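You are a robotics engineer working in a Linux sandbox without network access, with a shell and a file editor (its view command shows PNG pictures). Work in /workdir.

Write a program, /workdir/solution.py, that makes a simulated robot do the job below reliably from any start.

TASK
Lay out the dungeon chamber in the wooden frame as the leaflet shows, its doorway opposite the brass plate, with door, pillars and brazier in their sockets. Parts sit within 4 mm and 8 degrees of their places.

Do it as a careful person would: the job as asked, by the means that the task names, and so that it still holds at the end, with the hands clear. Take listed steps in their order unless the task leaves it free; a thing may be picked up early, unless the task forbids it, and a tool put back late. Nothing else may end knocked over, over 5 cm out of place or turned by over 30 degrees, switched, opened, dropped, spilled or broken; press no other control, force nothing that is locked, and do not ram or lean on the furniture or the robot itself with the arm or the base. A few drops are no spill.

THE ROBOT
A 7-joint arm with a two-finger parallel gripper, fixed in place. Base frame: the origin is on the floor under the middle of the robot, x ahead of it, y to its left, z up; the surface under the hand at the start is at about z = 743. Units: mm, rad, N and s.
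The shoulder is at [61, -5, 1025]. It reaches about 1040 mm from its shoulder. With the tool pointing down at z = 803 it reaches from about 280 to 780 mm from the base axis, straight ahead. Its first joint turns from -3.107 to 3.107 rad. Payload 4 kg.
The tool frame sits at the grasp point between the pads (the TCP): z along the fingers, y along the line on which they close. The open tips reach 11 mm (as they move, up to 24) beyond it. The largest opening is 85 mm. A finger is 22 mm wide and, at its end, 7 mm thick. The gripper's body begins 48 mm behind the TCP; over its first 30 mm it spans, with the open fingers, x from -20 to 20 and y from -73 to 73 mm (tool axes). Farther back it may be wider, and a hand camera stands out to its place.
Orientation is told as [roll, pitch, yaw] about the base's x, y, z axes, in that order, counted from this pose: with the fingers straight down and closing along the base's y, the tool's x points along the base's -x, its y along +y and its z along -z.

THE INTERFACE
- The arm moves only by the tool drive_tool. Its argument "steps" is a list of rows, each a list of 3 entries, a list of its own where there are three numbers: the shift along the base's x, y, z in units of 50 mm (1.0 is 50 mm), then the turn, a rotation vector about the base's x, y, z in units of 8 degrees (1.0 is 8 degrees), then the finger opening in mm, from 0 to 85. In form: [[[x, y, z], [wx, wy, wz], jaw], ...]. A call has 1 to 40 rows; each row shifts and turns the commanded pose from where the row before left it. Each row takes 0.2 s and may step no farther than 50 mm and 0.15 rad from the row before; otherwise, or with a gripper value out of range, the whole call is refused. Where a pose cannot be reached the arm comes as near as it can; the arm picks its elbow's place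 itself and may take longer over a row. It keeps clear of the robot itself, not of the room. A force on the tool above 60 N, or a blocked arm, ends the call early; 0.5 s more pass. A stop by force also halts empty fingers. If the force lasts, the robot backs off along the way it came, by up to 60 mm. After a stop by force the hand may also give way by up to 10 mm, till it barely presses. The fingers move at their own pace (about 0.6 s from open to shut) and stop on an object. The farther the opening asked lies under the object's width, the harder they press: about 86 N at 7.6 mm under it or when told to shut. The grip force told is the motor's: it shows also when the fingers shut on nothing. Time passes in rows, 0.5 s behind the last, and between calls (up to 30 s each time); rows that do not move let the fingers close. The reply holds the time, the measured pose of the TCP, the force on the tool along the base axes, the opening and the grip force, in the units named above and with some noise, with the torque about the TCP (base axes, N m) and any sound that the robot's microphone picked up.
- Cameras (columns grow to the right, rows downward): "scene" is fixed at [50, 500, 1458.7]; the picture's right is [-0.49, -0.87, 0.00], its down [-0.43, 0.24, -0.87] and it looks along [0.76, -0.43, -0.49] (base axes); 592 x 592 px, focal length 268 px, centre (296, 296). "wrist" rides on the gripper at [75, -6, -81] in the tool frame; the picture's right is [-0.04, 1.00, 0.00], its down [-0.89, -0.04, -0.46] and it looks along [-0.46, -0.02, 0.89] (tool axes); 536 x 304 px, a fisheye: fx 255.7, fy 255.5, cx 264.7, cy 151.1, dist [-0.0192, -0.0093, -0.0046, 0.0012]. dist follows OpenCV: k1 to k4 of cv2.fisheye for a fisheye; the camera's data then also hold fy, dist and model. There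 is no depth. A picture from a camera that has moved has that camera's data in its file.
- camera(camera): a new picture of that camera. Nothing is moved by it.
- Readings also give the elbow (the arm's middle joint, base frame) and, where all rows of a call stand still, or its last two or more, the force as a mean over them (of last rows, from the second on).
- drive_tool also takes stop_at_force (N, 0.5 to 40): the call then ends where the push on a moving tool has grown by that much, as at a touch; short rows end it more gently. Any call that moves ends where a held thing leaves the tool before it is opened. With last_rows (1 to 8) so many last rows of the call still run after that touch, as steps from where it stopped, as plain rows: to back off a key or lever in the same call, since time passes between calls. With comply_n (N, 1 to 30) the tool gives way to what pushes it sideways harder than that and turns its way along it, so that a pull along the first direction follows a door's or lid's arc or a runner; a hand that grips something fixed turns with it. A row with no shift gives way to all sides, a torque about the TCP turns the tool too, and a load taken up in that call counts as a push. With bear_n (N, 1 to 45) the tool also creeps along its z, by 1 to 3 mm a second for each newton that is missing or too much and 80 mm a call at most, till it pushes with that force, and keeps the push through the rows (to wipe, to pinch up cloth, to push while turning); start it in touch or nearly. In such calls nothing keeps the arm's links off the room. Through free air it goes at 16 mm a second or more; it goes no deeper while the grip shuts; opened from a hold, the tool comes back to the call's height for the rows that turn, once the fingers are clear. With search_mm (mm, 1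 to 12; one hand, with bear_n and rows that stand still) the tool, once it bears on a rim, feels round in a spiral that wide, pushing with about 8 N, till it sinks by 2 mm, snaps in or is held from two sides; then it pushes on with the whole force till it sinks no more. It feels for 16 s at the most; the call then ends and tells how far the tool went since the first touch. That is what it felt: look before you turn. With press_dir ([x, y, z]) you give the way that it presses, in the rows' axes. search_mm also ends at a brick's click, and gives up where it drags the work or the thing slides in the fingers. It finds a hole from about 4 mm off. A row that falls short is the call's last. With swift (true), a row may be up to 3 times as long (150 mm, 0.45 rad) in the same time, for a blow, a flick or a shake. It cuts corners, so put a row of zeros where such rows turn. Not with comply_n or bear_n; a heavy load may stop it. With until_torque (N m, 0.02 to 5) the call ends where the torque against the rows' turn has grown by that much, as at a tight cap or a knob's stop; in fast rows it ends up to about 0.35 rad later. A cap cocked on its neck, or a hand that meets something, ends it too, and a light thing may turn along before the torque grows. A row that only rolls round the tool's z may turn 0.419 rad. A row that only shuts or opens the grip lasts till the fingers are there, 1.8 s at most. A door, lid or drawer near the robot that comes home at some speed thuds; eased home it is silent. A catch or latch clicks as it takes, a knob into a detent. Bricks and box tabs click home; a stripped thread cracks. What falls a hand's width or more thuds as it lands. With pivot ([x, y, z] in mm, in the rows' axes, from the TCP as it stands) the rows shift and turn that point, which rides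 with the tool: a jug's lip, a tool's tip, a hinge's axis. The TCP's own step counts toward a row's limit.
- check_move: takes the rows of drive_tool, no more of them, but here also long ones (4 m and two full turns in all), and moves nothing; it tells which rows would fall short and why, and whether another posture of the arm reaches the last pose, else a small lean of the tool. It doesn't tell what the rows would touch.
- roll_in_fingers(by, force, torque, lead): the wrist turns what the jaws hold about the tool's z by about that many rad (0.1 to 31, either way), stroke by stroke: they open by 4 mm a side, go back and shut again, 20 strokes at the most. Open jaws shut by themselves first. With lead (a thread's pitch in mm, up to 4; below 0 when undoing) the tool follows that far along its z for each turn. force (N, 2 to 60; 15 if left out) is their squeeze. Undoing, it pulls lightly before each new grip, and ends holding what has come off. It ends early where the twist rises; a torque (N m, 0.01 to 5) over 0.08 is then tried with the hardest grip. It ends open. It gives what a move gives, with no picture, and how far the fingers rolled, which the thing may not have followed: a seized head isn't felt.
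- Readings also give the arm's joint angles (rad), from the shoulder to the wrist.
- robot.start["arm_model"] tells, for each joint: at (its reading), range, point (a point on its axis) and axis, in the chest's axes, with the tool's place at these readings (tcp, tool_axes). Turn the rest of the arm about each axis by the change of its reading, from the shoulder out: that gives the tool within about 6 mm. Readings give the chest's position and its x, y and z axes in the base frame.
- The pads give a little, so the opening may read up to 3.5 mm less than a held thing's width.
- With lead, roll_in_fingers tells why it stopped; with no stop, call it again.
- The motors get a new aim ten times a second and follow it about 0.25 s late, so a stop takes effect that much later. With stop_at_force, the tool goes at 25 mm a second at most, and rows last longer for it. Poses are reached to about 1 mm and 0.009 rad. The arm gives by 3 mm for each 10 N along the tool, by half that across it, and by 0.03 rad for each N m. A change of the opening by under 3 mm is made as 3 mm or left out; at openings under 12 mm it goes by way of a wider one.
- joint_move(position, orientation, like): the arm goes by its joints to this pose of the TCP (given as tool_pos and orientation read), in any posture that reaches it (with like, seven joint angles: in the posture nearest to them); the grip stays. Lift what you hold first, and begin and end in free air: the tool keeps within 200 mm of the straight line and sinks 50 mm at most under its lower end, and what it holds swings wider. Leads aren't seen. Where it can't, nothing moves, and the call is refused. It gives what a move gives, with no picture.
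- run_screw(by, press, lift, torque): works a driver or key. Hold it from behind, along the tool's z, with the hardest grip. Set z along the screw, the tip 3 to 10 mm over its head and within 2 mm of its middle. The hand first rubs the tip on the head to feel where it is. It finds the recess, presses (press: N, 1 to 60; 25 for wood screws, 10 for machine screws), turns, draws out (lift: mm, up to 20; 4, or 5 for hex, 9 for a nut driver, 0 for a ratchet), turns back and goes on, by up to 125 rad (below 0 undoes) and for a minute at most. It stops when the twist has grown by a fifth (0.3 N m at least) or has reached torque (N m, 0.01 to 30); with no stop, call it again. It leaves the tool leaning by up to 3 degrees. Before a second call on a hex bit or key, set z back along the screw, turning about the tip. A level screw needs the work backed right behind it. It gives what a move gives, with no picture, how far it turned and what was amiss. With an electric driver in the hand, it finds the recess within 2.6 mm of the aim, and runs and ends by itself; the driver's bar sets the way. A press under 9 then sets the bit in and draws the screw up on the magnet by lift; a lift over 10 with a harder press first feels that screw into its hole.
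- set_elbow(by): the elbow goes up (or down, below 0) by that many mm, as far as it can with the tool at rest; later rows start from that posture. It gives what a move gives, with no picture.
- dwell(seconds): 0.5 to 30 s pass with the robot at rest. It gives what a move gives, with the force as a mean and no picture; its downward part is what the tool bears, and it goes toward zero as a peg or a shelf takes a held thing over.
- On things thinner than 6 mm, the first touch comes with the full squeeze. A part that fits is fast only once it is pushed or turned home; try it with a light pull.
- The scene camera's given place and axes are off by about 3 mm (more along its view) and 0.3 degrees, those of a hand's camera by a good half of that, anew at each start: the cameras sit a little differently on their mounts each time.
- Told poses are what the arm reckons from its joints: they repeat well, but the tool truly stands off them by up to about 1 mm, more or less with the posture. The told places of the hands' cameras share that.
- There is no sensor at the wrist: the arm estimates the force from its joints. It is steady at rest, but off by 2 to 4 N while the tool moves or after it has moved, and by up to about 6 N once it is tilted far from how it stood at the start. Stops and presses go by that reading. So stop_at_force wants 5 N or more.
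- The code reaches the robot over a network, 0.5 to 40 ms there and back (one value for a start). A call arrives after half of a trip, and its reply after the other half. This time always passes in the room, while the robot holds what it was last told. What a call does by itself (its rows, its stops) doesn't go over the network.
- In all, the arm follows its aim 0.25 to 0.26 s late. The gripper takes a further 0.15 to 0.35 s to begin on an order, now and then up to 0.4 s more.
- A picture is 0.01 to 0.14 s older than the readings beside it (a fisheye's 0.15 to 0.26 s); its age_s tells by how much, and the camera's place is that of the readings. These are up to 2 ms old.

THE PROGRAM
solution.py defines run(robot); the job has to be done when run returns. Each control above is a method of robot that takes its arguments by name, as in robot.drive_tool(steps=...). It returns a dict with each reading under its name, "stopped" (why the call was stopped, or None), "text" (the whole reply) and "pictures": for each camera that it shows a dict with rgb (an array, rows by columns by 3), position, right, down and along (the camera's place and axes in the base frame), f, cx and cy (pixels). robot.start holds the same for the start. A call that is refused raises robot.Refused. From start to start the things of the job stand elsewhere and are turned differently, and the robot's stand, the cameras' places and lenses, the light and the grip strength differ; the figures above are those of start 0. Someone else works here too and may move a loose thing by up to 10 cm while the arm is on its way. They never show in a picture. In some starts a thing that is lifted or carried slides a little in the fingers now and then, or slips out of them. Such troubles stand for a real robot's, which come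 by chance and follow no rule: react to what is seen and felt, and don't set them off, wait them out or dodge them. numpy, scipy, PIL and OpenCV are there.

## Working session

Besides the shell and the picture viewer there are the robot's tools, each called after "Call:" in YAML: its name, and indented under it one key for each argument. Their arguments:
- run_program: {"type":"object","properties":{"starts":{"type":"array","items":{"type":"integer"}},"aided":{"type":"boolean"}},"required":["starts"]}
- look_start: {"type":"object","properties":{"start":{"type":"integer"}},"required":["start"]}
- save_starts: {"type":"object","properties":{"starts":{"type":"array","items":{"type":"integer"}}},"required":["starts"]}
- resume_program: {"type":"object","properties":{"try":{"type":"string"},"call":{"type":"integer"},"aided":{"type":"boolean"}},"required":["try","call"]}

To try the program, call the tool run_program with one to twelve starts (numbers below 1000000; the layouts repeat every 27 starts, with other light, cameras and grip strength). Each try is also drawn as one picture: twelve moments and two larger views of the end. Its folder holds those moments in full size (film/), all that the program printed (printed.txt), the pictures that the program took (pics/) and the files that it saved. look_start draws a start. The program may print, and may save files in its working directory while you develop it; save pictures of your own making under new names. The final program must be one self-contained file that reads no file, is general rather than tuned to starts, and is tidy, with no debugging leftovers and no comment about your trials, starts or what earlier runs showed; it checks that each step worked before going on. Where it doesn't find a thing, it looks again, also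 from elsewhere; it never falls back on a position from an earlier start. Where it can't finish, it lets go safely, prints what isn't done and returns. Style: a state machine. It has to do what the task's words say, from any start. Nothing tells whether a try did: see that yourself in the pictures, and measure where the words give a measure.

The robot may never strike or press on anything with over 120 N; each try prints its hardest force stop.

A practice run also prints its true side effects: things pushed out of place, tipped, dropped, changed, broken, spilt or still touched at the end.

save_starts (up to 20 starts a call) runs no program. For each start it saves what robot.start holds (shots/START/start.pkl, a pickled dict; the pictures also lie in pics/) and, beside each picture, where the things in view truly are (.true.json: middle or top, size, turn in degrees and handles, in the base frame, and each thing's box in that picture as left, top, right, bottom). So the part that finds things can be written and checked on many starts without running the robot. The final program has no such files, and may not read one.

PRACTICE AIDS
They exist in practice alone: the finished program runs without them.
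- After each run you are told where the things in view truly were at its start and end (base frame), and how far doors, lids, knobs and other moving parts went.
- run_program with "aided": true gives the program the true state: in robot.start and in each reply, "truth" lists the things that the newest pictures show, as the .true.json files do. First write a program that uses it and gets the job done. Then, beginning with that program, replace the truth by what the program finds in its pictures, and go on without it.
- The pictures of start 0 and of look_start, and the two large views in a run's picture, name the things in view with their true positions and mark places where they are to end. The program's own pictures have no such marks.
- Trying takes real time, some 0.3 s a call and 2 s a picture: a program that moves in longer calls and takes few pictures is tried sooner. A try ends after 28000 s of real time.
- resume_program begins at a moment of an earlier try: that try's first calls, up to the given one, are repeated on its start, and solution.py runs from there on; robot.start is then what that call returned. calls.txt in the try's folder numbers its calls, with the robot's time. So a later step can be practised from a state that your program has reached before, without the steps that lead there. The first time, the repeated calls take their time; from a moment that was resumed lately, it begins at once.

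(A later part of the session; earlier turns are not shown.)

```bash
cd /workdir && ls && wc -l src/*.py
```

```text
ba.pkl
ba.py
bak
calib0.py
col.pkl
colstat.py
det.py
dev.py
devtail.py
dims.json
dims.py
ed.py
fing.py
fr.py
leaf.py
leaf2.py
mk.sh
mont.py
mot.py
pics
replay.py
runs
shots
solution.py
src
start0
stats.py
tab.py
tomo.py
util.py
  226 src/a_geometry.py
  125 src/b_shapes.py
  250 src/c_vision.py
  166 src/d_search.py
  125 src/e_arm.py
  120 src/f_grasps.py
  205 src/g_scene.py
  287 src/h_job.py
 1504 total
```

```bash
cd /workdir && cat src/h_job.py
```

```text
# ---------------------------------------------------------------- the job

SURVEY = [(560, -280, 0.1), (560, 60, 0.1), (560, 400, 0.1),
          (670, 450, 0.42), (690, 200, 0.42), (690, -80, 0.42), (670, -330, 0.42)]
TRAVEL_HEIGHT, AIM_HEIGHT = 92.0, 18.0
TOUCH, PUSH = 6.0, 12.0
SQUEEZE = 7.0
NUDGES = np.array([(0, 0, 0), (0, 0, 0), (1.6, 0, 0), (-1.6, 0, 0), (0, -1.6, 0), (0, 1.6, 0)])
MOST_TRIES = {"survey": 3, "search": 8, "search_table": 3, "search_frame": 4, "approach": 14, "carry": 12, "aim": 30,
              "inspect": 3}


class Job:
    """A state machine: each state is a method that does one thing, checks it, and returns the next state."""

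    def __init__(self, robot):
        self.robot = robot
        self.arm = Arm(robot)
        self.scene = Scene(self.arm)
        self.tries, self.jams = Counter(), 0
        self.views, self.close_views, self.rough_frame = [], [], None
        self.name = self.grasp = self.seat = self.stopover = self.last_seen = None

    def run(self):
        state = self.survey
        while state:
            self.tries[self.name, state] += 1
            if self.tries[self.name, state] > MOST_TRIES.get(state.__name__, np.inf):
                state = self.give_up
            state = state()

    # Helpers of the states.

    @property
    def part(self):
        return self.scene.things[self.name]

    def raised(self, pose):
        """The pose, lifted so that the hand and its load pass over everything on the table."""
        moving = hand(pose, self.arm.jaw) + self.scene.load(pose)
        return pose.shifted(UP * max(0, self.scene.table + TRAVEL_HEIGHT * self.scene.scale - lowest(moving)))

    def rise(self):
        goal = self.raised(self.arm.pose)
        return norm(goal.p - self.arm.pose.p) < 3 or self.arm.move(goal, pace=20)

    def travel(self, goal):
        if not self.rise():
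            return False
        way = self.arm.line(self.arm.eased(self.raised(goal)))
        return self.arm.follow([self.raised(self.arm.eased(pose)) for pose in way])

    def look_from(self, poses):
        views = []
        for pose in poses:
            self.travel(pose)
            if self.scene.held and not self.holds():
                break
            views.append(self.scene.look())
        return views

    def look_round(self, point, distance, twists=(2.1, 0, -2.1)):
        headings = self.arm.bearing(Pose(CAMERA_OUTWARD, point)) + np.copysign(1, self.arm.joints[6]) * np.array(twists)
        return self.look_from([self.scene.viewpoint(point, heading, distance) for heading in headings])

    def look_everywhere(self, shift):
        self.arm.set_jaw(85)
        poses = []
        for x, y, lean in SURVEY:
            R = hand_axes(np.arctan2(y, x), lean)
            poses.append(Pose(R, [x, y + shift, self.scene.table + 330] - R @ self.scene.camera.p))
        return self.look_from(poses)

    def holds(self):
        return self.arm.width > self.arm.jaw + 2

    def destination(self):
        return self.stopover or self.scene.seats(self.name)[self.seat]

    def above(self, height, on_way_in=True):
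        """The hand's pose that holds the part so high over its destination."""
        pose = (self.destination() @ self.scene.held.pose.inverse()).shifted(height * UP)
        if on_way_in and not self.stopover:
            return pose.shifted(self.scene.things["frame"].pose.R @ (STEPS[self.name].way_in + NUDGES[self.jams]))
        return pose

    def height(self):
        """How high the held part stands over its destination."""
        return self.arm.pose(self.scene.held.pose.p)[2] - self.destination().p[2]

    def planner(self, part):
        """A planner that knows some free spots in easy reach, where the part can be put down for a moment."""
        others = self.scene.others(self.name)
        spots = lattice((440, -280), (700, 400), 20, self.scene.table)
        room = np.min([thing.distance(spots + 5 * UP) for thing in others], 0) - part.radius
        merit = np.minimum(room, 55) - 0.03 * norm(spots - part.pose.p) - 0.2 * (norm(spots[:, :2]) - 640).clip(0)
        chosen = []
        for spot in spots[np.argsort(-merit)]:
            if len(chosen) < 4 and all(norm(spot - other) > 100 for other in chosen):
                chosen.append(spot)
        return Planner(self.arm, self.scene.table, others, self.scene.seats(self.name), chosen)

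    # States that get to know the table.

    def survey(self):
        self.views = self.look_everywhere(30 * (self.tries[None, self.survey] - 1))
        return self.find_frame

    def find_frame(self):
        rough = spot_frame(self.views, self.scene.table + FRAME_BOARD, (0.95, 1.03))
        if rough is None:
            return self.survey
        self.close_views = self.look_round(rough.pose.p, 240)
        score, self.rough_frame, _ = measure_frame(rough, self.close_views + views_of(rough.middle, self.views, 3), 18)
        return self.feel_mat if score >= SEEN else self.survey

    def feel_mat(self):
        frame = self.rough_frame
        touching = Pose(hand_axes(wrap(2 * frame.pose.yaw + np.pi) / 2), frame.pose.p + tip_reach(0) * UP)
        self.travel(touching)
        self.close_views.append(self.scene.look())
        self.arm.set_jaw(0)
        self.arm.move(touching.shifted(-35 * UP), pace=3, stop_at_force=TOUCH)
        if not self.arm.stopped:
            return self.survey
        frame.pose.p[2] = self.arm.pose.p[2] - tip_reach(0)
        self.arm.move(self.arm.pose.shifted(10 * UP))
        self.close_views.append(self.scene.look())
        score, frame, mount = measure_frame(frame, self.close_views + views_of(frame.middle, self.views, 3), 0)
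        frame = with_plate_in_front(frame, self.close_views, []) if score >= SEEN else None
        if frame is None:
            return self.survey
        self.scene.adopt_frame(frame, mount, self.close_views, self.views)
        return self.find_parts

    def find_parts(self):
        views = self.look_from([Pose(hand_axes(0, 0.75), [700, 0, self.scene.table + 330])])
        views.append(View(self.robot.start["pictures"]["scene"]))
        if leaflet := find_leaflet(views, self.scene.things["frame"], self.scene.table):
            self.scene.things["leaflet"] = leaflet
        for name in sorted(STEPS, key=lambda name: STEPS[name].kind == "pillar"):
            self.scene.find(name, self.views + self.close_views[:3], TABLE_AREA, GLIMPSED)
        return self.next_step

    # States that look for what is not where it was.

    def search(self):
        self.rise()
        self.arm.jaw = 85.0
        point = np.r_[self.last_seen[:2], self.scene.table]
        self.views = self.look_round(point, 230, np.array([2.1, 0, -2.1]) + 0.3 * (self.tries[self.name, self.search] % 3 - 1))
        found = self.scene.find(self.name, self.views, (point[:2] - 150, point[:2] + 150), SEEN, fallen=True)
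        return self.plan if found else self.search_table

    def search_table(self):
        views = self.views + self.look_everywhere(30 * (self.tries[self.name, self.search_table] - 2))
        if not self.scene.find(self.name, views, TABLE_AREA, GLIMPSED, fallen=True):
            return self.search_table
        self.last_seen = self.part.middle
        return self.search

    def search_frame(self):
        views = self.look_round(self.scene.things["frame"].pose.p, 320)
        if not self.holds():
            return self.lost
        return self.carry if self.scene.track_frame(views, 135) else self.search_frame

    def lost(self):
        self.last_seen, self.scene.held = self.arm.pose(self.scene.held.middle), None
        self.rise()
        return self.search

    # States that fetch a part.

    def next_step(self):
        self.name, self.views = next((name for name in STEPS if name not in self.scene.seated), None), []
        if self.name is None:
            return self.inspect
        return self.plan if self.name in self.scene.things else self.search_table

    def plan(self):
        if self.scene.accept(self.name):
            return self.next_step
        planner = self.planner(self.part)
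        self.stopover, self.last_seen, self.jams = None, self.part.middle, 0
        if choice := planner.direct(self.part):
            self.grasp, self.seat = choice
        elif choice := planner.stopover(self.part):
            self.grasp, self.stopover = choice
        return self.approach if choice else self.search

    def approach(self):
        planned = self.part
        goal = planned.pose @ self.grasp.hold
        self.rise()
        self.arm.jaw = self.grasp.opening
        if not self.travel(goal.shifted(-40 * goal.R[:, 2])):
            return self.plan
        if not self.scene.find(self.name, [self.scene.look()], (planned.middle[:2] - 125, planned.middle[:2] + 125), SEEN):
            return self.search
        return self.take if apart(planned, self.part.pose) < 5 else self.plan

    def take(self):
        planned = self.part
        goal = planned.pose @ self.grasp.hold
        there = self.arm.follow([goal.shifted(-40 * goal.R[:, 2]), goal], stop_at_force=TOUCH)
        if not (there and self.scene.track(self.name, [self.scene.look()], SLIDES) and apart(planned, self.part.pose) < 4):
            self.arm.back_off()
            return self.search
        off = (self.arm.pose.inverse() @ self.part.pose)(self.grasp.hold.p)
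        self.arm.set_jaw(self.grasp.width - SQUEEZE)
        if not self.holds() or self.arm.width > self.grasp.width + 3:
            return self.let_go
        self.scene.held = self.scene.things.pop(self.name).at(self.grasp.hold.inverse().shifted(off * [1, 0, 1]))
        return self.carry

    def carry(self):
        arrived = self.travel(self.above(0))
        if not self.holds():
            return self.lost
        return self.aim if arrived else self.carry

    # States that put it in place.

    def aim(self):
        views = [self.scene.look()]
        if not self.stopover:
            expected = self.destination()
            if not self.scene.track_frame(views, 15):
                return self.search_frame
            if STEPS[self.name].host != "frame":
                self.scene.track(STEPS[self.name].host, views, SITS)
            if norm(self.destination().p - expected.p) > 5:
                return self.carry
        if self.height() < AIM_HEIGHT + 8:
            return self.insert
        self.arm.follow([self.above(self.height()), self.above(AIM_HEIGHT)], stop_at_force=TOUCH)
        if not self.holds():
            return self.lost
        return self.jammed if self.arm.stopped else self.aim

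    def insert(self):
        if self.arm.move(self.above(11), stop_at_force=TOUCH) and self.arm.move(self.above(2), pace=2, stop_at_force=PUSH):
            if any(STEPS[self.name].way_in):
                self.arm.move(self.above(2, False), pace=2, stop_at_force=TOUCH)
            self.arm.move(self.above(-12, not any(STEPS[self.name].way_in)), pace=2, stop_at_force=PUSH)
        if not self.holds():
            return self.lost
        return self.let_go if self.arm.stopped and self.height() < (6 if self.stopover else 2.3) else self.jammed

    def jammed(self):
        self.arm.move(self.arm.pose.shifted(max(AIM_HEIGHT - self.height(), 8) * UP), pace=10)
        self.jams = (self.jams + 1) % len(NUDGES)
        return self.aim if self.holds() else self.lost

    def let_go(self):
        if self.scene.held:
            self.scene.things[self.name], self.scene.held = self.scene.held.at(self.destination()), None
        self.last_seen = self.part.middle
        self.arm.set_jaw(self.grasp.opening)
        self.arm.back_off()
        return self.check

    def check(self):
        if not self.scene.track(self.name, [self.scene.look()], SLIDES if self.stopover else TUMBLES):
            return self.search
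        if self.stopover:
            return self.plan
        return self.next_step if self.scene.accept(self.name) else self.search

    # Last states.

    def inspect(self):
        return self.finish

    def finish(self):
        self.travel(self.arm.pose.shifted(150 * UP))
        print("The chamber is laid out.")

    def give_up(self):
        print("Not in place:", ", ".join(name for name in STEPS if name not in self.scene.seated))


def run(robot):
    Job(robot).run()
```

```bash
cd /workdir && cat src/a_geometry.py src/b_shapes.py
```

```text
import functools
import itertools
from collections import Counter, namedtuple

import cv2
import numpy as np
from scipy import ndimage
from scipy.spatial import ConvexHull
from scipy.spatial.transform import Rotation

UP = np.array([0.0, 0.0, 1.0])


# ---------------------------------------------------------------- geometry

def turn(vector):
    return Rotation.from_rotvec(vector).as_matrix()


def turn_z(angle):
    c, s = np.cos(angle), np.sin(angle)
    return np.array([[c, -s, 0.0], [s, c, 0.0], [0.0, 0.0, 1.0]])


def turn_y(angle):
    c, s = np.cos(angle), np.sin(angle)
    return np.array([[c, 0.0, s], [0.0, 1.0, 0.0], [-s, 0.0, c]])


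def turn_vector(matrix):
    return Rotation.from_matrix(matrix).as_rotvec()


def norm(vector):
    return np.linalg.norm(vector, axis=-1)


def unit(vector):
    return vector / (norm(vector)[..., None] + 1e-12)


def wrap(angle):
    return (angle + np.pi) % (2 * np.pi) - np.pi


def some_of(items, count):
    return np.resize(np.random.default_rng(0).permutation(items), count)


class Pose:
    """A rigid placement: the columns of R are its axes, p is its origin."""

    def __init__(self, R=np.eye(3), p=(0, 0, 0)):
        self.R, self.p = np.array(R, float), np.array(p, float)

    def __matmul__(self, other):
        return Pose(self.R @ other.R, self.R @ other.p + self.p)

    def __call__(self, points):
        return np.asarray(points) @ self.R.T + self.p

    def inverse(self):
        return Pose(self.R.T, -self.R.T @ self.p)

    def shifted(self, by):
        return Pose(self.R, self.p + by)

    def turned(self, vector, about):
        R = turn(vector)
        return Pose(R @ self.R, about + R @ (self.p - about))

    @property
    def yaw(self):
        return np.arctan2(self.R[1, 0], self.R[0, 0])

    @property
    def tilt(self):
        return np.arccos(np.clip(self.R[2, 2], -1, 1))


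class Solid:
    """A convex piece of a thing, of one material."""

    def __init__(self, points, material=None):
        self.points = np.array(points, float)
        self.material = material
        hull = ConvexHull(self.points)
        self.planes = np.unique(hull.equations.round(5), axis=0)
        self.triangles = self.points[hull.simplices]
        self.normals = hull.equations[:, :3]
        self.edges = []
        for i, neighbours in enumerate(hull.neighbors):
            for k, j in enumerate(neighbours):
                if i < j and self.normals[i] @ self.normals[j] < 0.9999:
                    a, b = np.delete(self.triangles[i], k, axis=0)
                    self.edges.append((a, b, self.normals[i], self.normals[j]))


def box(x0, x1, y0, y1, z0, z1, material=None):
    return Solid(list(itertools.product((x0, x1), (y0, y1), (z0, z1))), material)


def block(half_x, half_y, z0, z1, material):
    return box(-half_x, half_x, -half_y, half_y, z0, z1, material)


def lathe(profile, material, x=0.0, y=0.0):
    angles = np.arange(16) * np.pi / 8
    return Solid([(x + r * np.cos(a), y + r * np.sin(a), z) for r, z in profile for a in angles], material)


def socketed(outer, inner, z0, floor, z1, material, floor_material=None):
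    """A slab with a rectangular recess; outer and inner are (x0, x1, y0, y1)."""
    x0, x1, y0, y1 = outer
    a0, a1, b0, b1 = inner
    return [box(x0, a0, y0, y1, z0, z1, material), box(a1, x1, y0, y1, z0, z1, material),
            box(a0, a1, y0, b0, z0, z1, material), box(a0, a1, b1, y1, z0, z1, material),
            box(a0, a1, b0, b1, z0, floor, floor_material or material)]


class Body:
    """A union of convex solids."""

    def __init__(self, solids):
        self.solids = solids
        self.planes = np.vstack([s.planes for s in solids])
        self.firsts = np.cumsum([0] + [len(s.planes) for s in solids[:-1]])
        self.corners = np.vstack([s.points for s in solids])
        self.low, self.high = self.corners.min(0), self.corners.max(0)
        self.middle = (self.low + self.high) / 2
        self.radius = norm(self.corners - self.middle).max()

    def distances(self, points):
        """How far each point lies outside each solid (below 0: inside)."""
        return np.maximum.reduceat(points @ self.planes[:, :3].T + self.planes[:, 3], self.firsts, axis=1)

    def hides(self, points, eye, margin):
        """Whether the body, grown by the margin, lies between each point and the eye."""
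        height = points @ self.planes[:, :3].T + self.planes[:, 3] - margin
        rate = (eye - points) @ self.planes[:, :3].T
        rate[np.abs(rate) < 1e-9] = 1e-9
        t = -height / rate
        enter = np.maximum.reduceat(np.where(rate < 0, t, 0.0), self.firsts, axis=1)
        leave = np.minimum.reduceat(np.where(rate > 0, t, 1.0), self.firsts, axis=1)
        return (enter < leave).any(1)


class Shape(Body):
    """A body with what a camera can see of it: short pieces of edges, and spots of colour."""

    def __init__(self, solids, piece=5.0, joints=()):
        super().__init__(solids)
        rows = []
        edges = [e + (False,) for s in solids for e in s.edges]
        edges += [(np.array(a, float), np.array(b, float), UP, UP, True) for a, b in joints]
        for a, b, n1, n2, joint in edges:
            count = max(1, round(norm(b - a) / piece))
            if norm(b - a) > 2:
                rows += [np.r_[a + (b - a) * (i + 0.5) / count, (b - a) / count, n1, n2, joint] for i in range(count)]
        rows = np.array(rows)
        rows = rows[self._shows(rows) | (rows[:, 12] > 0)]
        self.points, self.spans, self.side_a, self.side_b = np.split(rows[:, :12], 4, axis=1)
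        self.is_joint = rows[:, 12] > 0
        self.is_sharp = ((self.side_a * self.side_b).sum(1) < 0.75) | self.is_joint
        spots = [self._spots_on(solid, plane, 0.8 * piece) for solid in solids for plane in solid.planes]
        self.spots, self.spot_normals, self.spot_materials = (np.concatenate(part) for part in zip(*spots))
        self._aspects = {}

    def _spots_on(self, solid, plane, pitch):
        normal = plane[:3]
        corners = solid.points[np.abs(solid.points @ normal + plane[3]) < 0.01]
        first = unit(np.cross(normal, UP if abs(normal[2]) < 0.99 else [0, 1, 0]))
        axes = np.array([first, np.cross(normal, first)])
        counts = (np.abs((corners - corners.mean(0)) @ axes.T).max(0) / pitch).astype(int)
        lattice = np.array(list(itertools.product(*(range(-n, n + 1) for n in counts))))
        points = corners.mean(0) + pitch * lattice @ axes
        room = np.sort(points @ solid.planes[:, :3].T + solid.planes[:, 3], 1)[:, -2]
        points = points[((room < -0.3 * pitch) | ~lattice.any(1)) & (self.distances(points + 0.2 * normal).min(1) > 0)]
        return points, np.tile(normal, (len(points), 1)), np.full(len(points), solid.material)

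    def _shows(self, rows):
        """Edges that are neither buried nor a seam in a flat face of one material."""
        point, along, normal = rows[:, :3], unit(rows[:, 3:6]), rows[:, 6:9]
        materials = np.array([s.material for s in self.solids])
        around = []
        for angle in (np.arange(8) + 0.5) * np.pi / 4:
            d = self.distances(point + 0.2 * (np.cos(angle) * normal + np.sin(angle) * np.cross(along, normal)))
            around.append(np.where(d.min(1) < 0, materials[d.argmin(1)], ""))
        around = np.array(around).T
        filled = (around != "").sum(1)
        mixed = np.array([len(set(row) - {""}) > 1 for row in around])
        rounded = (rows[:, 6:9] * rows[:, 9:12]).sum(1) >= 0.75
        return (filled < 8) & ((filled != 4) | mixed | rounded)

    def edges_seen(self, eye):
        """Indices of the edge pieces that show from the eye (in the shape's own frame)."""
        sight = eye - self.points
        a, b = (sight * self.side_a).sum(1) > 0, (sight * self.side_b).sum(1) > 0
        facing = np.flatnonzero(np.where(self.is_sharp, a | b, a ^ b))
        return facing[~self.hides(self.points[facing], eye, -0.05)]

    def spots_seen(self, eye):
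        facing = np.flatnonzero((unit(eye - self.spots) * self.spot_normals).sum(1) > 0.3)
        return facing[~self.hides(self.spots[facing], eye, -0.05)]

    def aspect(self, eye):
        """A handful of the edge pieces and spots that show from about that direction."""
        key = tuple(np.rint(unit(eye - self.middle) * 5))
        if key not in self._aspects:
            eye = self.middle + unit(np.array(key)) * (250 + self.radius)
            self._aspects[key] = some_of(self.edges_seen(eye), 64), some_of(self.spots_seen(eye), 32)
        return self._aspects[key]


class Assembly(Shape):
    """Several shapes, each at its pose, taken as one."""

    def __init__(self, members):
        def joined(field, moved=lambda pose, values: values):
            return np.concatenate([moved(pose, getattr(shape, field)) for shape, pose in members])
        Body.__init__(self, [Solid(pose(s.points), s.material) for shape, pose in members for s in shape.solids])
        self.points, self.spots = (joined(field, Pose.__call__) for field in ("points", "spots"))
        self.spans, self.side_a, self.side_b, self.spot_normals = (
            joined(field, lambda pose, values: values @ pose.R.T) for field in ("spans", "side_a", "side_b", "spot_normals"))
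        self.is_joint, self.is_sharp, self.spot_materials = map(joined, ("is_joint", "is_sharp", "spot_materials"))
        self._aspects = {}


# ---------------------------------------------------------------- the kit
# Sizes are those of a kit with 25 mm flagstones; the kit at hand is measured against them.
# Each part has the axes that it has in the finished chamber: the brass plate lies toward -y.

LONG, SHORT = 49.7, 24.7
BEVEL = 1.3
SLAB, PAVING, WALL_TOP = 8.0, 9.0, 45.0
FRAME_BOARD, RIM = 12.0, 7.2
SOCKET_FLOOR, DAIS_SOCKET_FLOOR = 4.0, 21.0


def paving(x0, x1, y0, y1):
    return box(x0, x1, y0, y1, BEVEL, PAVING, "paving")


def wall(x0, x1, y0, y1):
    return box(x0, x1, y0, y1, PAVING, WALL_TOP, "wall")


def paving_joints(half_x, half_y, wanted):
    lines = [((x, y + 2), (x, y + 23)) for x in range(25 - half_x, half_x, 25) for y in range(-half_y, half_y, 25)]
    lines += [((x + 2, y), (x + 23, y)) for y in range(25 - half_y, half_y, 25) for x in range(-half_x, half_x, 25)]
    return [(a + (PAVING,), b + (PAVING,)) for a, b in lines if wanted(*np.mean([a, b], 0))]


def banner_tile(m, colour):
    cell = (*sorted((-0.7 * m, SHORT * m)), -25.7, 0.7)
    socket = (12.5 * m - 9.4, 12.5 * m + 9.4, -21.9, -3.1)
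    solids = socketed(cell, socket, BEVEL, SOCKET_FLOOR, SLAB, "paving")
    solids += [paving(-SHORT, SHORT, -LONG, -25.7), paving(-SHORT, SHORT, 0.7, LONG),
               paving(-SHORT * m, -0.7 * m, -25.7, 0.7),
               wall(-23.75 * m, -14.25 * m, -48.75, 48.75), wall(-14.25 * m, 23.75 * m, 39.25, 48.75),
               box(-6.1 * m, 16.1 * m, 38.1, 48.4, 18, WALL_TOP + 0.3, colour)]
    return Shape(solids, joints=paving_joints(25, 50, lambda x, y: np.hypot(x - 12.5 * m, y + 12.5) > 13))


def doorway_tile():
    solids = socketed((-25.7, 25.7, -0.7, SHORT), (-22.4, 22.4, 6.1, 21.9), BEVEL, SOCKET_FLOOR, SLAB, "paving")
    solids.append(paving(-25.7, 25.7, -SHORT, -0.7))
    for m in (1, -1):
        solids += [paving(25.7 * m, LONG * m, -SHORT, SHORT), wall(24.4 * m, 48.75 * m, 14.25, 23.75)]
    return Shape(solids, joints=paving_joints(50, 25, lambda x, y: y < 0 or abs(x) > 25))


def dais_tile():
    solids = [paving(-LONG, LONG, -SHORT, SHORT), block(30, 20, PAVING, 11.8, "sand")]
    solids += socketed((-21.9, 21.9, -14.9, 14.9), (-9.5, 9.5, -9.5, 9.5), 11.8, DAIS_SOCKET_FLOOR, 25.9, "sand")
    return Shape(solids, joints=paving_joints(50, 25, lambda x, y: abs(x) > 25))


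def well_tile():
    solids = [paving(-LONG, LONG, -SHORT, SHORT), wall(-48.75, -39.25, -23.75, 23.75),
              lathe([(17, PAVING), (17, 25.9)], "sand", 6), lathe([(12, PAVING), (12, 26.2)], "water", 6)]
    return Shape(solids, joints=paving_joints(50, 25, lambda x, y: True))


def stair_tile():
    solids = [paving(-LONG, LONG, -SHORT, SHORT), wall(39.25, 48.75, -23.75, 23.75)]
    solids += [box(-16 + 11.05 * i, -4.95 + 11.05 * i, -16, 16, PAVING, 15.8 + 7 * i, "sand") for i in range(5)]
    return Shape(solids, joints=paving_joints(50, 25, lambda x, y: x < 0))


def arched_door():
    def arch(radius, half_thickness, material):
        outline = [(radius, 4.9), (-radius, 4.9)]
        outline += [(radius * np.cos(a), 36.2 + radius * np.sin(a)) for a in np.linspace(0, np.pi, 9)]
        return Solid([(x, m * half_thickness, z) for x, z in outline for m in (1, -1)], material)
    return Shape([block(22, 7.4, BEVEL, 4.9, "sand"), arch(22, 4.55, "sand"), arch(15.7, 4.85, "wood")])


def pillar():
    return Shape([block(9, 9, BEVEL, 10.1, "sand"), lathe([(7.35, 10.1), (7.35, 47.7)], "sand"),
                  block(8.85, 8.85, 47.7, 55.9, "sand")])


def brazier():
    return Shape([block(9, 9, BEVEL, 11.3, "iron"), lathe([(6.5, 11.3), (11.45, 22.9), (11.45, 31.1)], "brass"),
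                  lathe([(9.75, 31.1), (4.5, 38.5), (0.4, 45)], "flame")])


def terrain_frame():
    """Its origin lies in the middle of the mat."""
    foot = 2 - FRAME_BOARD
    section = [(0.8, foot), (0.8, RIM - 1.8), (2.6, RIM), (16, RIM), (16.4, foot)]
    solids = [block(100.8, 75.8, foot, 0, "mat"), box(-38, 38, -89.6, -78.9, RIM - 1, RIM + 0.3, "brass")]
    for m in (1, -1):
        solids += [Solid([(m * (100 + d), e * (75 + d), z) for d, z in section for e in (1, -1)], "wood"),
                   Solid([(e * (100 + d), m * (75 + d), z) for d, z in section for e in (1, -1)], "wood")]
    return Shape(solids, piece=10)


def leaflet():
    def sheet(x0, x1, y0, y1, front, material):
        return Solid(stand(box(x0, x1, y0, y1, -2, front).points), material)
    stand = Pose(turn([0.96, 0, 0]), [0, 0, 132])
    print_areas = [(-202, 103, 122, 140), (-192, -122, 36, 74), (18, 82, -134, -92), (110, 203, -156, -88)]
    return Shape([sheet(-210, 210, -160, 160, 1, "paper")] + [sheet(*a, 1.3, "ink") for a in print_areas], piece=20)


def tip_reach(opening):
    """How far the finger tips stand beyond the TCP."""
    return np.sqrt(57 ** 2 - (opening / 2 - 5) ** 2) - 32.5


@functools.lru_cache(maxsize=None)
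def fingers(opening):
    face, tip = opening / 2, tip_reach(opening)
    links = [(face, tip - 39), (face + 8, tip - 35), (face + 29, tip - 41), (face + 34, tip - 48), (66, -75), (5, -85)]
    solids = []
    for m in (1, -1):
        solids += [box(-11, 11, m * face, m * (face + 7), tip - 38, tip, "iron"),
                   box(-8, 8, m * (face + 7), m * (face + 14), tip - 40, tip - 7, "iron"),
                   Solid([(x, m * y, z) for y, z in links for x in (-18, 18)], "iron")]
    return Shape(solids)


HAND_BACK = Shape([box(-20, 20, -35, 35, -80, -48, "iron"), lathe([(42, -78), (48, -160), (48, -330)], "iron"),
                   box(45, 115, -45, 45, -135, -66, "iron")], piece=10)
SHAPES = {"leaflet": leaflet(),
          "frame": terrain_frame(), "red": banner_tile(1, "red"), "blue": banner_tile(-1, "blue"),
          "doorway": doorway_tile(), "dais": dais_tile(), "well": well_tile(), "stair": stair_tile(),
          "door": arched_door(), "pillar": pillar(), "brazier": brazier()}
SYMMETRY = {"red": 1, "blue": 1, "doorway": 1, "dais": 2, "well": 1, "stair": 1, "door": 2, "pillar": 4, "brazier": 4}
```

```bash
cd /workdir && cat src/c_vision.py src/d_search.py
```

```text
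# ---------------------------------------------------------------- pictures

# For each material: log(red/green), log(blue/green), log(brightness against the table's), and their spreads.
MATERIALS = {
    "paving": (0.0, 0.04, -0.55, 0.06, 0.07, 0.55), "wall": (0.0, 0.03, -0.65, 0.06, 0.08, 0.5),
    "mat": (-0.03, 0.07, -0.6, 0.1, 0.12, 0.3), "iron": (0.03, 0.0, -1.3, 0.12, 0.2, 0.55),
    "sand": (0.05, -0.14, -0.2, 0.07, 0.11, 0.45), "wood": (0.24, -0.17, -0.75, 0.13, 0.2, 0.45),
    "brass": (0.17, -0.56, -0.4, 0.15, 0.3, 0.5), "flame": (0.52, -0.72, -0.65, 0.25, 0.36, 0.5),
    "red": (0.85, -0.05, -0.85, 0.4, 0.35, 0.7), "blue": (-0.27, 0.6, -0.7, 0.35, 0.3, 0.7),
    "water": (-0.9, 0.15, -0.7, 0.45, 0.2, 0.5), "paper": (0.02, -0.03, 0.1, 0.08, 0.09, 0.3),
    "ink": (0.01, 0.05, -0.8, 0.15, 0.15, 0.4)}
CHANNELS = {name: 8 + i for i, name in enumerate(MATERIALS)}
BORDER = 60


def likeness(tones, material):
    model = np.array(MATERIALS[material], np.float32)
    return np.exp(-0.5 * (((tones - model[:3]) / model[3:]) ** 2).sum(-1))


class View:
    """One picture with its camera."""

    def __init__(self, picture, mount=Pose(), in_the_way=()):
        self.rgb = np.ascontiguousarray(picture["rgb"], np.float32)
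        self.told = Pose(np.stack([picture[k] for k in ("right", "down", "along")], 1), picture["position"])
        self.seat(mount)
        self.focal = np.array([picture["f"], picture.get("fy", picture["f"])])
        self.centre = np.array([picture["cx"], picture["cy"]]) - 0.5
        self.dist = np.r_[np.asarray(picture["dist"])[::-1], 1.0] if "dist" in picture else None
        labels, _ = ndimage.label(self.rgb.max(2) <= 2)
        corners = [k for k in labels[[0, 0, -1, -1], [0, -1, 0, -1]] if k]
        self.usable = ndimage.binary_erosion(~np.isin(labels, corners), iterations=4)
        self.clear, self.in_the_way = self.usable, []
        self.block(in_the_way)
        self.level = np.log(np.percentile(self.rgb[self.clear], 75, axis=0) + 8)
        self.cast = self.level - self.level.mean() - [0.1, 0.02, -0.12]
        self.grain = np.percentile(np.sqrt(np.abs(self.slopes()))[self.clear], 35)

    def seat(self, mount):
        """Corrects the camera's told place by how it really sits on its mount."""
        self.pose = self.told @ mount

    def block(self, things):
        """Notes things that ride with the camera and hide part of this picture."""
        self.in_the_way += things
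        self.clear = self.clear & ~self.outline(things)

    def project(self, points):
        q = (np.asarray(points) - self.pose.p) @ self.pose.R
        if self.dist is None:
            return self.centre + self.focal * q[..., :2] / np.maximum(q[..., 2:], 1e-3)
        r = norm(q[..., :2]) + 1e-9
        angle = np.minimum(np.arctan2(r, q[..., 2]), 1.5)
        return self.centre + self.focal * q[..., :2] * (angle * np.polyval(self.dist, angle ** 2) / r)[..., None]

    def rays(self, pixels):
        q = (np.asarray(pixels, float) - self.centre) / self.focal
        r = norm(q) + 1e-9
        angle = np.arctan(r)
        if self.dist is not None:
            for _ in range(8):
                angle = r / np.polyval(self.dist, angle ** 2)
        return np.concatenate([q * (np.sin(angle) / r)[..., None], np.cos(angle)[..., None]], -1) @ self.pose.R.T

    def covers(self, pixels):
        u, v = np.moveaxis(np.rint(pixels).astype(int), -1, 0)
        rows, columns = self.usable.shape
        return self.usable[v.clip(0, rows - 1), u.clip(0, columns - 1)]

    def colours(self, pixels):
        grid = pixels.reshape(len(pixels), -1, 2).astype(np.float32)
        found = cv2.remap(self.rgb, grid, None, cv2.INTER_CUBIC, borderMode=cv2.BORDER_REPLICATE)
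        return found.reshape(pixels.shape[:-1] + (3,))

    def tones(self, colours):
        """Colours in the terms of MATERIALS, without the warm tint that the table lends to shade."""
        t = (np.log(colours.clip(0) + 8) - self.level.mean() - self.cast).astype(np.float32)
        light = t.mean(-1)
        return np.stack([t[..., 0] - t[..., 1] + 0.05 * light, t[..., 2] - t[..., 1] - 0.12 * light, light], -1)

    def slopes(self):
        """The colour gradient of each pixel, squared as a complex number."""
        smooth = cv2.GaussianBlur(2 * np.sqrt(self.rgb + 20), (0, 0), 0.8)
        dx, dy = (cv2.Sobel(smooth, cv2.CV_32F, *order, scale=0.125) for order in ((1, 0), (0, 1)))
        return ((dx + 1j * dy) ** 2).sum(2)

    def outline(self, things):
        mask = np.zeros(self.rgb.shape[:2], np.uint8)
        for thing in things:
            for solid in thing.shape.solids:
                points = np.vstack([solid.points, [(e[0] + e[1]) / 2 for e in solid.edges]])
                pixels = np.rint(self.project(thing.to_room(points))).clip(-4000, 4000).astype(np.int32)
                cv2.fillConvexPoly(mask, cv2.convexHull(pixels), 1)
        return cv2.dilate(mask, np.ones((5, 5), np.uint8)) > 0

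    def evidence(self, explained, blur):
        """Maps of edges in eight directions, of each material, and last of all that is not plain table."""
        slopes = self.slopes()
        fresh = self.clear & ~self.outline(explained)
        slopes = fresh * slopes / (np.abs(slopes) + (3 * self.grain) ** 2 + 0.02)
        maps = [cv2.GaussianBlur((slopes * np.exp(-0.25j * np.pi * k)).real, (0, 0), blur) for k in range(8)]
        tones = self.tones(cv2.GaussianBlur(self.rgb, (0, 0), 1))
        maps += [np.where(fresh, likeness(tones, material), 0.3) for material in MATERIALS]
        maps.append(cv2.GaussianBlur(np.abs(slopes) ** 2, (0, 0), 7))
        return np.pad((np.array(maps) * 100).astype(np.int8), ((0, 0), (BORDER, BORDER), (BORDER, BORDER)))


class Thing:
    """A shape at a place in the room."""

    def __init__(self, kind, shape, pose, scale):
        self.kind, self.shape, self.pose, self.scale = kind, shape, pose, scale

    def at(self, pose):
        return Thing(self.kind, self.shape, pose, self.scale)

    def to_room(self, points):
        return self.pose(np.asarray(points) * self.scale)

    def to_own(self, points):
        return (np.asarray(points) - self.pose.p) @ self.pose.R / self.scale

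    @property
    def middle(self):
        return self.to_room(self.shape.middle)

    @property
    def radius(self):
        return self.shape.radius * self.scale

    def distance(self, points):
        return self.shape.distances(self.to_own(points)).min(1) * self.scale

    def hides(self, points, eye, margin):
        sight = unit(points - eye)
        to_middle = self.middle - eye
        near = norm(to_middle - sight * (sight @ to_middle)[:, None]) < self.radius + margin
        hidden = np.zeros(len(points), bool)
        if near.any():
            hidden[near] = self.shape.hides(self.to_own(points[near]), self.to_own(eye), margin)
        return hidden


def in_sight(view, points, others):
    seen = view.covers(view.project(points))
    for other in view.in_the_way + list(others):
        seen &= ~other.hides(points, view.pose.p, 1.0)
    return seen


class EdgeMatch:
    """For each visible edge piece of a thing: how far off (pixels) the picture shows it, and how clearly."""

    def __init__(self, view, thing, others, reach):
        shape = thing.shape
        index = shape.edges_seen(thing.to_own(view.pose.p))
        points = thing.to_room(shape.points[index])
        half = shape.spans[index] @ thing.pose.R.T * thing.scale / 2
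        span = view.project(points + half) - view.project(points - half)
        keep = in_sight(view, points, others) & (norm(span) > 1.0)
        self.index, self.points, span = index[keep], points[keep], span[keep]
        self.length = norm(span)
        self.pixels = view.project(self.points)
        self.across = unit(span)[:, ::-1] * [1, -1]
        moved = view.project(self.points[:, None] + 0.1 * np.eye(3)) - self.pixels[:, None]
        self.gain = np.einsum("nkj,nj->nk", moved, self.across) / 0.1
        self.offset = self.contrast = self.weight = np.zeros(0)
        if keep.any():
            self._measure(view, span, shape.is_joint[self.index], reach)

    def _measure(self, view, span, is_joint, reach):
        steps = np.arange(-reach - 3, reach + 3.1, 0.5)
        along = np.linspace(-0.36, 0.36, 5)[:, None, None] * span[:, None, None]
        profile = view.colours(self.pixels[:, None, None] + along + steps[:, None] * self.across[:, None, None]).mean(1)
        level = profile.mean(2)
        strength = norm(profile[:, 6:-4] - profile[:, 4:-6])
        valley = np.minimum(level[:, 10:], level[:, :-10]) * 0.5 + (level[:, 10:] + level[:, :-10]) * 0.25 - level[:, 5:-5]
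        strength[is_joint] = valley[is_joint].clip(0)
        steps = steps[5:-5]
        relative = strength / np.sqrt(level[:, 5:-5].clip(0) + 20)
        peak = (strength[:, 1:-1] >= strength[:, :-2]) & (strength[:, 1:-1] > strength[:, 2:])
        merit = peak * np.minimum(relative[:, 1:-1], 1.5 + 0.1 * relative[:, 1:-1]) * np.exp(-(steps[1:-1] / reach) ** 2)
        row, best = np.arange(len(span)), merit.argmax(1) + 1
        a, b, c = strength[row, best - 1], strength[row, best], strength[row, best + 1]
        self.offset = steps[best] + 0.25 * ((c - a) / np.maximum(2 * b - a - c, 1e-6)).clip(-1, 1)
        self.contrast = relative[row, best] * peak[row, best - 1]
        self.weight = self.contrast ** 2 / (self.contrast ** 2 + 0.5) * np.minimum(self.length / 8, 1)
        self.weight *= np.where(self._crowded(span), 0.1, 1.0)

    def _crowded(self, span):
        """Pieces with another edge so close beside them that the two blur into one."""
        between = self.pixels[None] - self.pixels[:, None]
        beside = np.abs(np.einsum("ijk,ik->ij", between, self.across)) < 2.5
        abreast = np.abs(np.einsum("ijk,ik->ij", between, unit(span))) < 0.3 * (self.length[:, None] + self.length)
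        return (beside & abreast & (np.abs(self.across @ self.across.T) > 0.9)).sum(1) > 1

    def pose_rows(self, about):
        return np.hstack([self.gain, np.cross(self.points - about, self.gain)])


def solve_robustly(rows, matches, reach, stiffness, moved):
    """One least-squares step, held back by springs, in which matches that stay far off lose their say."""
    offsets, weights = np.hstack([m.offset for m in matches]), np.hstack([m.weight for m in matches])
    step = np.zeros(len(moved))
    for width in reach * np.array([0.8, 0.56, 0.4, 0.4]):
        w = weights / (1 + ((offsets - rows @ step) / width) ** 2) ** 2
        step = np.linalg.solve(rows.T @ (rows * w[:, None]) + np.diag(stiffness ** 2),
                               rows.T @ (w * offsets) - stiffness ** 2 * moved)
    return step


def fit(thing, views, others, freedom, reaches=(5, 3, 2, 2), about=None):
    """Moves a thing onto its edges in the pictures.

    freedom tells how far it may plausibly shift (mm) and turn (rad) along the axes of the pose 'about'.
    """
    about = about or Pose(p=thing.middle)
    axes = np.kron(np.eye(2), about.R)
    stiffness, moved = 0.7 / np.array(freedom), np.zeros(6)
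    for reach in reaches:
        matches = [EdgeMatch(view, thing, others, reach) for view in views]
        step = solve_robustly(np.vstack([m.pose_rows(about.p) for m in matches]) @ axes, matches, reach, stiffness, moved)
        moved += step
        thing = thing.at(thing.pose.turned(about.R @ step[3:], about.p).shifted(about.R @ step[:3]))
        about = about.shifted(about.R @ step[:3])
    return thing


def calibrate(frame, views, height_freedom, reaches):
    """Fits the frame's place and size together with the camera's seat on its mount, which it returns."""
    stiffness = 1 / np.r_[1.0, 1.0, 2.5, [0.0025] * 3, 10, 10, height_freedom, 0.3, 0.1]
    moved, mount = np.zeros(len(stiffness)), Pose()
    for view in views:
        view.seat(mount)
    for reach in reaches:
        matches = [EdgeMatch(view, frame, [], reach) for view in views]
        rows = [np.c_[-m.pose_rows(view.pose.p) @ np.kron(np.eye(2), view.pose.R),
                      m.pose_rows(frame.pose.p)[:, [0, 1, 2, 5]],
                      ((m.points - frame.pose.p) * m.gain).sum(1) / frame.scale] for view, m in zip(views, matches)]
        step = solve_robustly(np.vstack(rows), matches, reach, stiffness, moved)
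        moved += step
        mount = Pose(turn(moved[3:6]), moved[:3])
        frame.pose = Pose(turn_z(step[9]) @ frame.pose.R, frame.pose.p + step[6:9])
        frame.scale += step[10]
        for view in views:
            view.seat(mount)
    return mount


# ---------------------------------------------------------------- finding things

def agreement(thing, views, others):
    """How well (0 to 1) the pictures show the thing at its pose."""
    edges, colours, weights = [], {}, []
    for view in views:
        match = EdgeMatch(view, thing, others, 3)
        if match.length.sum() < 40:
            continue
        clearness = match.contrast ** 2 / (match.contrast ** 2 + (3 * view.grain) ** 2 + 0.02)
        allowed = np.maximum(0.8, 0.55 * norm(match.gain))
        edges.append(np.average(clearness * np.exp(-(match.offset / allowed) ** 2), weights=match.length))
        weights.append(match.length.sum())
        index = thing.shape.spots_seen(thing.to_own(view.pose.p))
        index = index[in_sight(view, thing.to_room(thing.shape.spots[index]), others)]
        for material in set(thing.shape.spot_materials[index]):
            spots = thing.shape.spots[index[thing.shape.spot_materials[index] == material]]
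            tones = view.tones(view.colours(view.project(thing.to_room(spots))))
            colours.setdefault(material, []).extend(likeness(tones, material))
    if not edges or not colours:
        return 0.0
    colour = np.average([np.mean(c) for c in colours.values()], weights=[len(c) ** 0.5 for c in colours.values()])
    return np.average(edges, weights=weights) * min(1.0, 2.5 * colour) ** 0.5


def best_fit(guesses, views, others, freedom, about=None):
    """Fits each guess; returns the agreement and the fit that the pictures bear out best, in doubt the first."""
    results = []
    for guess in guesses:
        near = views_of(guess.middle, views, 4) or views[-1:]
        thing = fit(guess, near, others, freedom, (5, 4, 3, 2, 2), about)
        results.append((agreement(thing, near, others), thing))
    return max(results, key=lambda entry: entry[0] + 0.03 * (entry is results[0]), default=(0.0, None))


def views_of(point, views, count):
    """The nearest views with a clear sight of the point."""
    def clear(view):
        pixel = view.project(point)
        return view.covers(pixel) and view.clear[round(pixel[1]), round(pixel[0])]
    return sorted(filter(clear, views), key=lambda view: norm(view.pose.p - point))[:count]


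class Search:
    """Tries a thing at many places and turns against what the known things leave unexplained in some pictures."""

    def __init__(self, views, known, blur=1.0):
        self.views = views
        self.maps = {view: view.evidence(known, blur) for view in views}

    def busy(self, point):
        views = views_of(point, self.views, 3)
        levels = [self.maps[view][-1][tuple(np.rint(view.project(point))[::-1].astype(int) + BORDER)] for view in views]
        return np.median(levels) if levels else 0

    def candidates(self, thing, middles, turns, step):
        """For a square of ten steps round each of the middles: the best score, and the thing as it stands for it."""
        shifts = step * np.array([(x - 4.5, y - 4.5, 0) for x in range(10) for y in range(10)])
        found = []
        for middle in middles:
            views = views_of(middle, self.views, 3)
            if views:
                scores = sum(self._scores(view, thing, middle, turns, shifts) for view in views) / (len(views) + 0.3)
                i, j = np.unravel_index(scores.argmax(), scores.shape)
                origin = middle + shifts[j] - turns[i] @ thing.shape.middle * thing.scale
                found.append((scores[i, j], thing.at(Pose(turns[i], origin))))
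        return found

    def _scores(self, view, thing, middle, turns, shifts):
        shape, maps = thing.shape, self.maps[view]
        aspects = [shape.aspect(shape.middle + eye) for eye in (view.pose.p - middle) @ turns]
        edges, spots = (np.array(part) for part in zip(*aspects))
        place = turns.transpose(0, 2, 1) * thing.scale
        points = middle + (np.hstack([shape.points[edges], shape.spots[spots]]) - shape.middle) @ place
        pixels = view.project(points)
        count = edges.shape[1]
        span = view.project(points[:, :count] + 0.1 * shape.spans[edges] @ place) - pixels[:, :count]
        direction = np.rint(np.arctan2(span[..., 0], -span[..., 1]) * 8 / np.pi).astype(int) % 8
        channel = np.hstack([direction, np.array([CHANNELS[m] for m in shape.spot_materials])[spots]])
        _, rows, columns = maps.shape
        cells = (np.rint(pixels).astype(int) + BORDER).clip(0, [columns - 1, rows - 1]) @ [1, columns]
        moves = np.rint(view.project(middle + shifts) - view.project(middle)).astype(int) @ [1, columns]
        values = maps.take((channel * rows * columns + cells)[..., None] + moves, mode="clip")
        return values[:, :count].mean(1, dtype=np.float32) + 0.4 * values[:, count:].mean(1, dtype=np.float32)


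def likeliest(candidates, count):
    return [thing for _, thing in sorted(candidates, key=lambda entry: -entry[0])[:count]]


def lattice(low, high, pitch, z):
    xs, ys = (np.arange(low[i], high[i] + 1, pitch) for i in (0, 1))
    return np.array([(x, y, z) for x in xs for y in ys])


def yaws(first, last, count, rest=np.eye(3)):
    return np.array([turn_z(angle) @ rest for angle in np.linspace(first, last, count, endpoint=False)])


def frame_candidates(search, scales, origins, turns, step):
    """For each size the pose that suits the frame best, the most likely first."""
    frames = [Thing("frame", SHAPES["frame"], Pose(), scale) for scale in scales]
    found = [search.candidates(frame, origins + frame.middle, turns, step) for frame in frames]
    return likeliest([max(entries, key=lambda entry: entry[0]) for entries in found if entries], len(scales))


def spot_frame(views, table, scales):
    """The frame's rough place, or None."""
    origins = lattice((400, -300), (820, 420), 60, table)
    return next(iter(frame_candidates(Search(views, [], 3.0), scales, origins, yaws(0, np.pi, 36), 6)), None)


def measure_frame(rough, views, height_doubt):
    """The frame's agreement, its exact place and size, and the camera's seat, from views all round it."""
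    heights = rough.pose.p[2] + np.arange(-height_doubt, height_doubt + 1, 6)
    origins = np.vstack([lattice(rough.pose.p - 12, rough.pose.p + 12, 24, z) for z in heights])
    turns = yaws(rough.pose.yaw - 0.1, rough.pose.yaw + 0.125, 9)
    results = [(0.0, None, Pose())]
    for frame in frame_candidates(Search(views, [], 1.5), np.arange(0.88, 1.13, 0.02), origins, turns, 2.4)[:5]:
        mount = calibrate(frame, views, height_doubt + 0.01, (5, 4, 3, 2, 2))
        results.append((agreement(frame, views, []), frame, mount))
    return max(results, key=lambda entry: entry[0])


def with_plate_in_front(frame, views, others):
    """The frame turned so that its brass plate lies toward -y; None if neither long side shows one."""
    brass = []
    for side in (-1, 1):
        spots = frame.to_room([(x, side * y, RIM) for x in range(-33, 34, 6) for y in (81, 84, 87)])
        tones = np.vstack([v.tones(v.colours(v.project(spots)))[in_sight(v, spots, others)] for v in views])
        brass.append(np.median(tones @ [-1, -1, 1]) if len(tones) else np.nan)
    if not abs(brass[0] - brass[1]) > 0.25:
        return None
    return frame if brass[0] > brass[1] else frame.at(frame.pose @ Pose(turn_z(np.pi)))


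def find_leaflet(views, frame, table):
    search = Search(views, [frame], 5.0)
    found = []
    for scale in (0.93, 0.97, 1.01, 1.05):
        leaflet = Thing("leaflet", SHAPES["leaflet"], Pose(), scale)
        middles = lattice((820, -350), (1120, 450), 100, table + leaflet.middle[2])
        found += likeliest(search.candidates(leaflet, middles, yaws(-2.1, -1.0, 22), 10), 1)
    fitted = [fit(leaflet, views, [frame], [20, 20, 0.1, 0.001, 0.001, 0.1], (10, 7, 4, 3)) for leaflet in found]
    return max(fitted, key=lambda leaflet: agreement(leaflet, views, [frame]), default=None)


@functools.lru_cache(maxsize=None)
def resting_poses(kind):
    """The different ways in which a part can lie on a level top, over the origin; the upright one first."""
    shape = SHAPES[kind]
    volumes = [ConvexHull(solid.points).volume for solid in shape.solids]
    centre = np.average([solid.points.mean(0) for solid in shape.solids], 0, volumes)
    planes = Solid(shape.corners).planes
    heights = -planes[:, :3] @ centre - planes[:, 3]
    rests = [Pose()]
    for i in np.argsort(heights):
        down = planes[i, :3]
        room = heights - heights[i] * planes[:, :3] @ down - 2 * norm(np.cross(planes[:, :3], down))
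        stable = room.min() > -0.01 and (down[2] < 0.5 or heights[i] < 25)
        if stable and all((yaws(0, 2 * np.pi, SYMMETRY[kind]) @ down @ rest.R[2]).min() > -0.94 for rest in rests):
            R = Rotation.align_vectors([-UP], [down])[0].as_matrix()
            rests.append(Pose(R, np.r_[-(R @ shape.middle)[:2], -planes[i, 3]]))
    return sorted(rests, key=lambda rest: rest.tilt)
```

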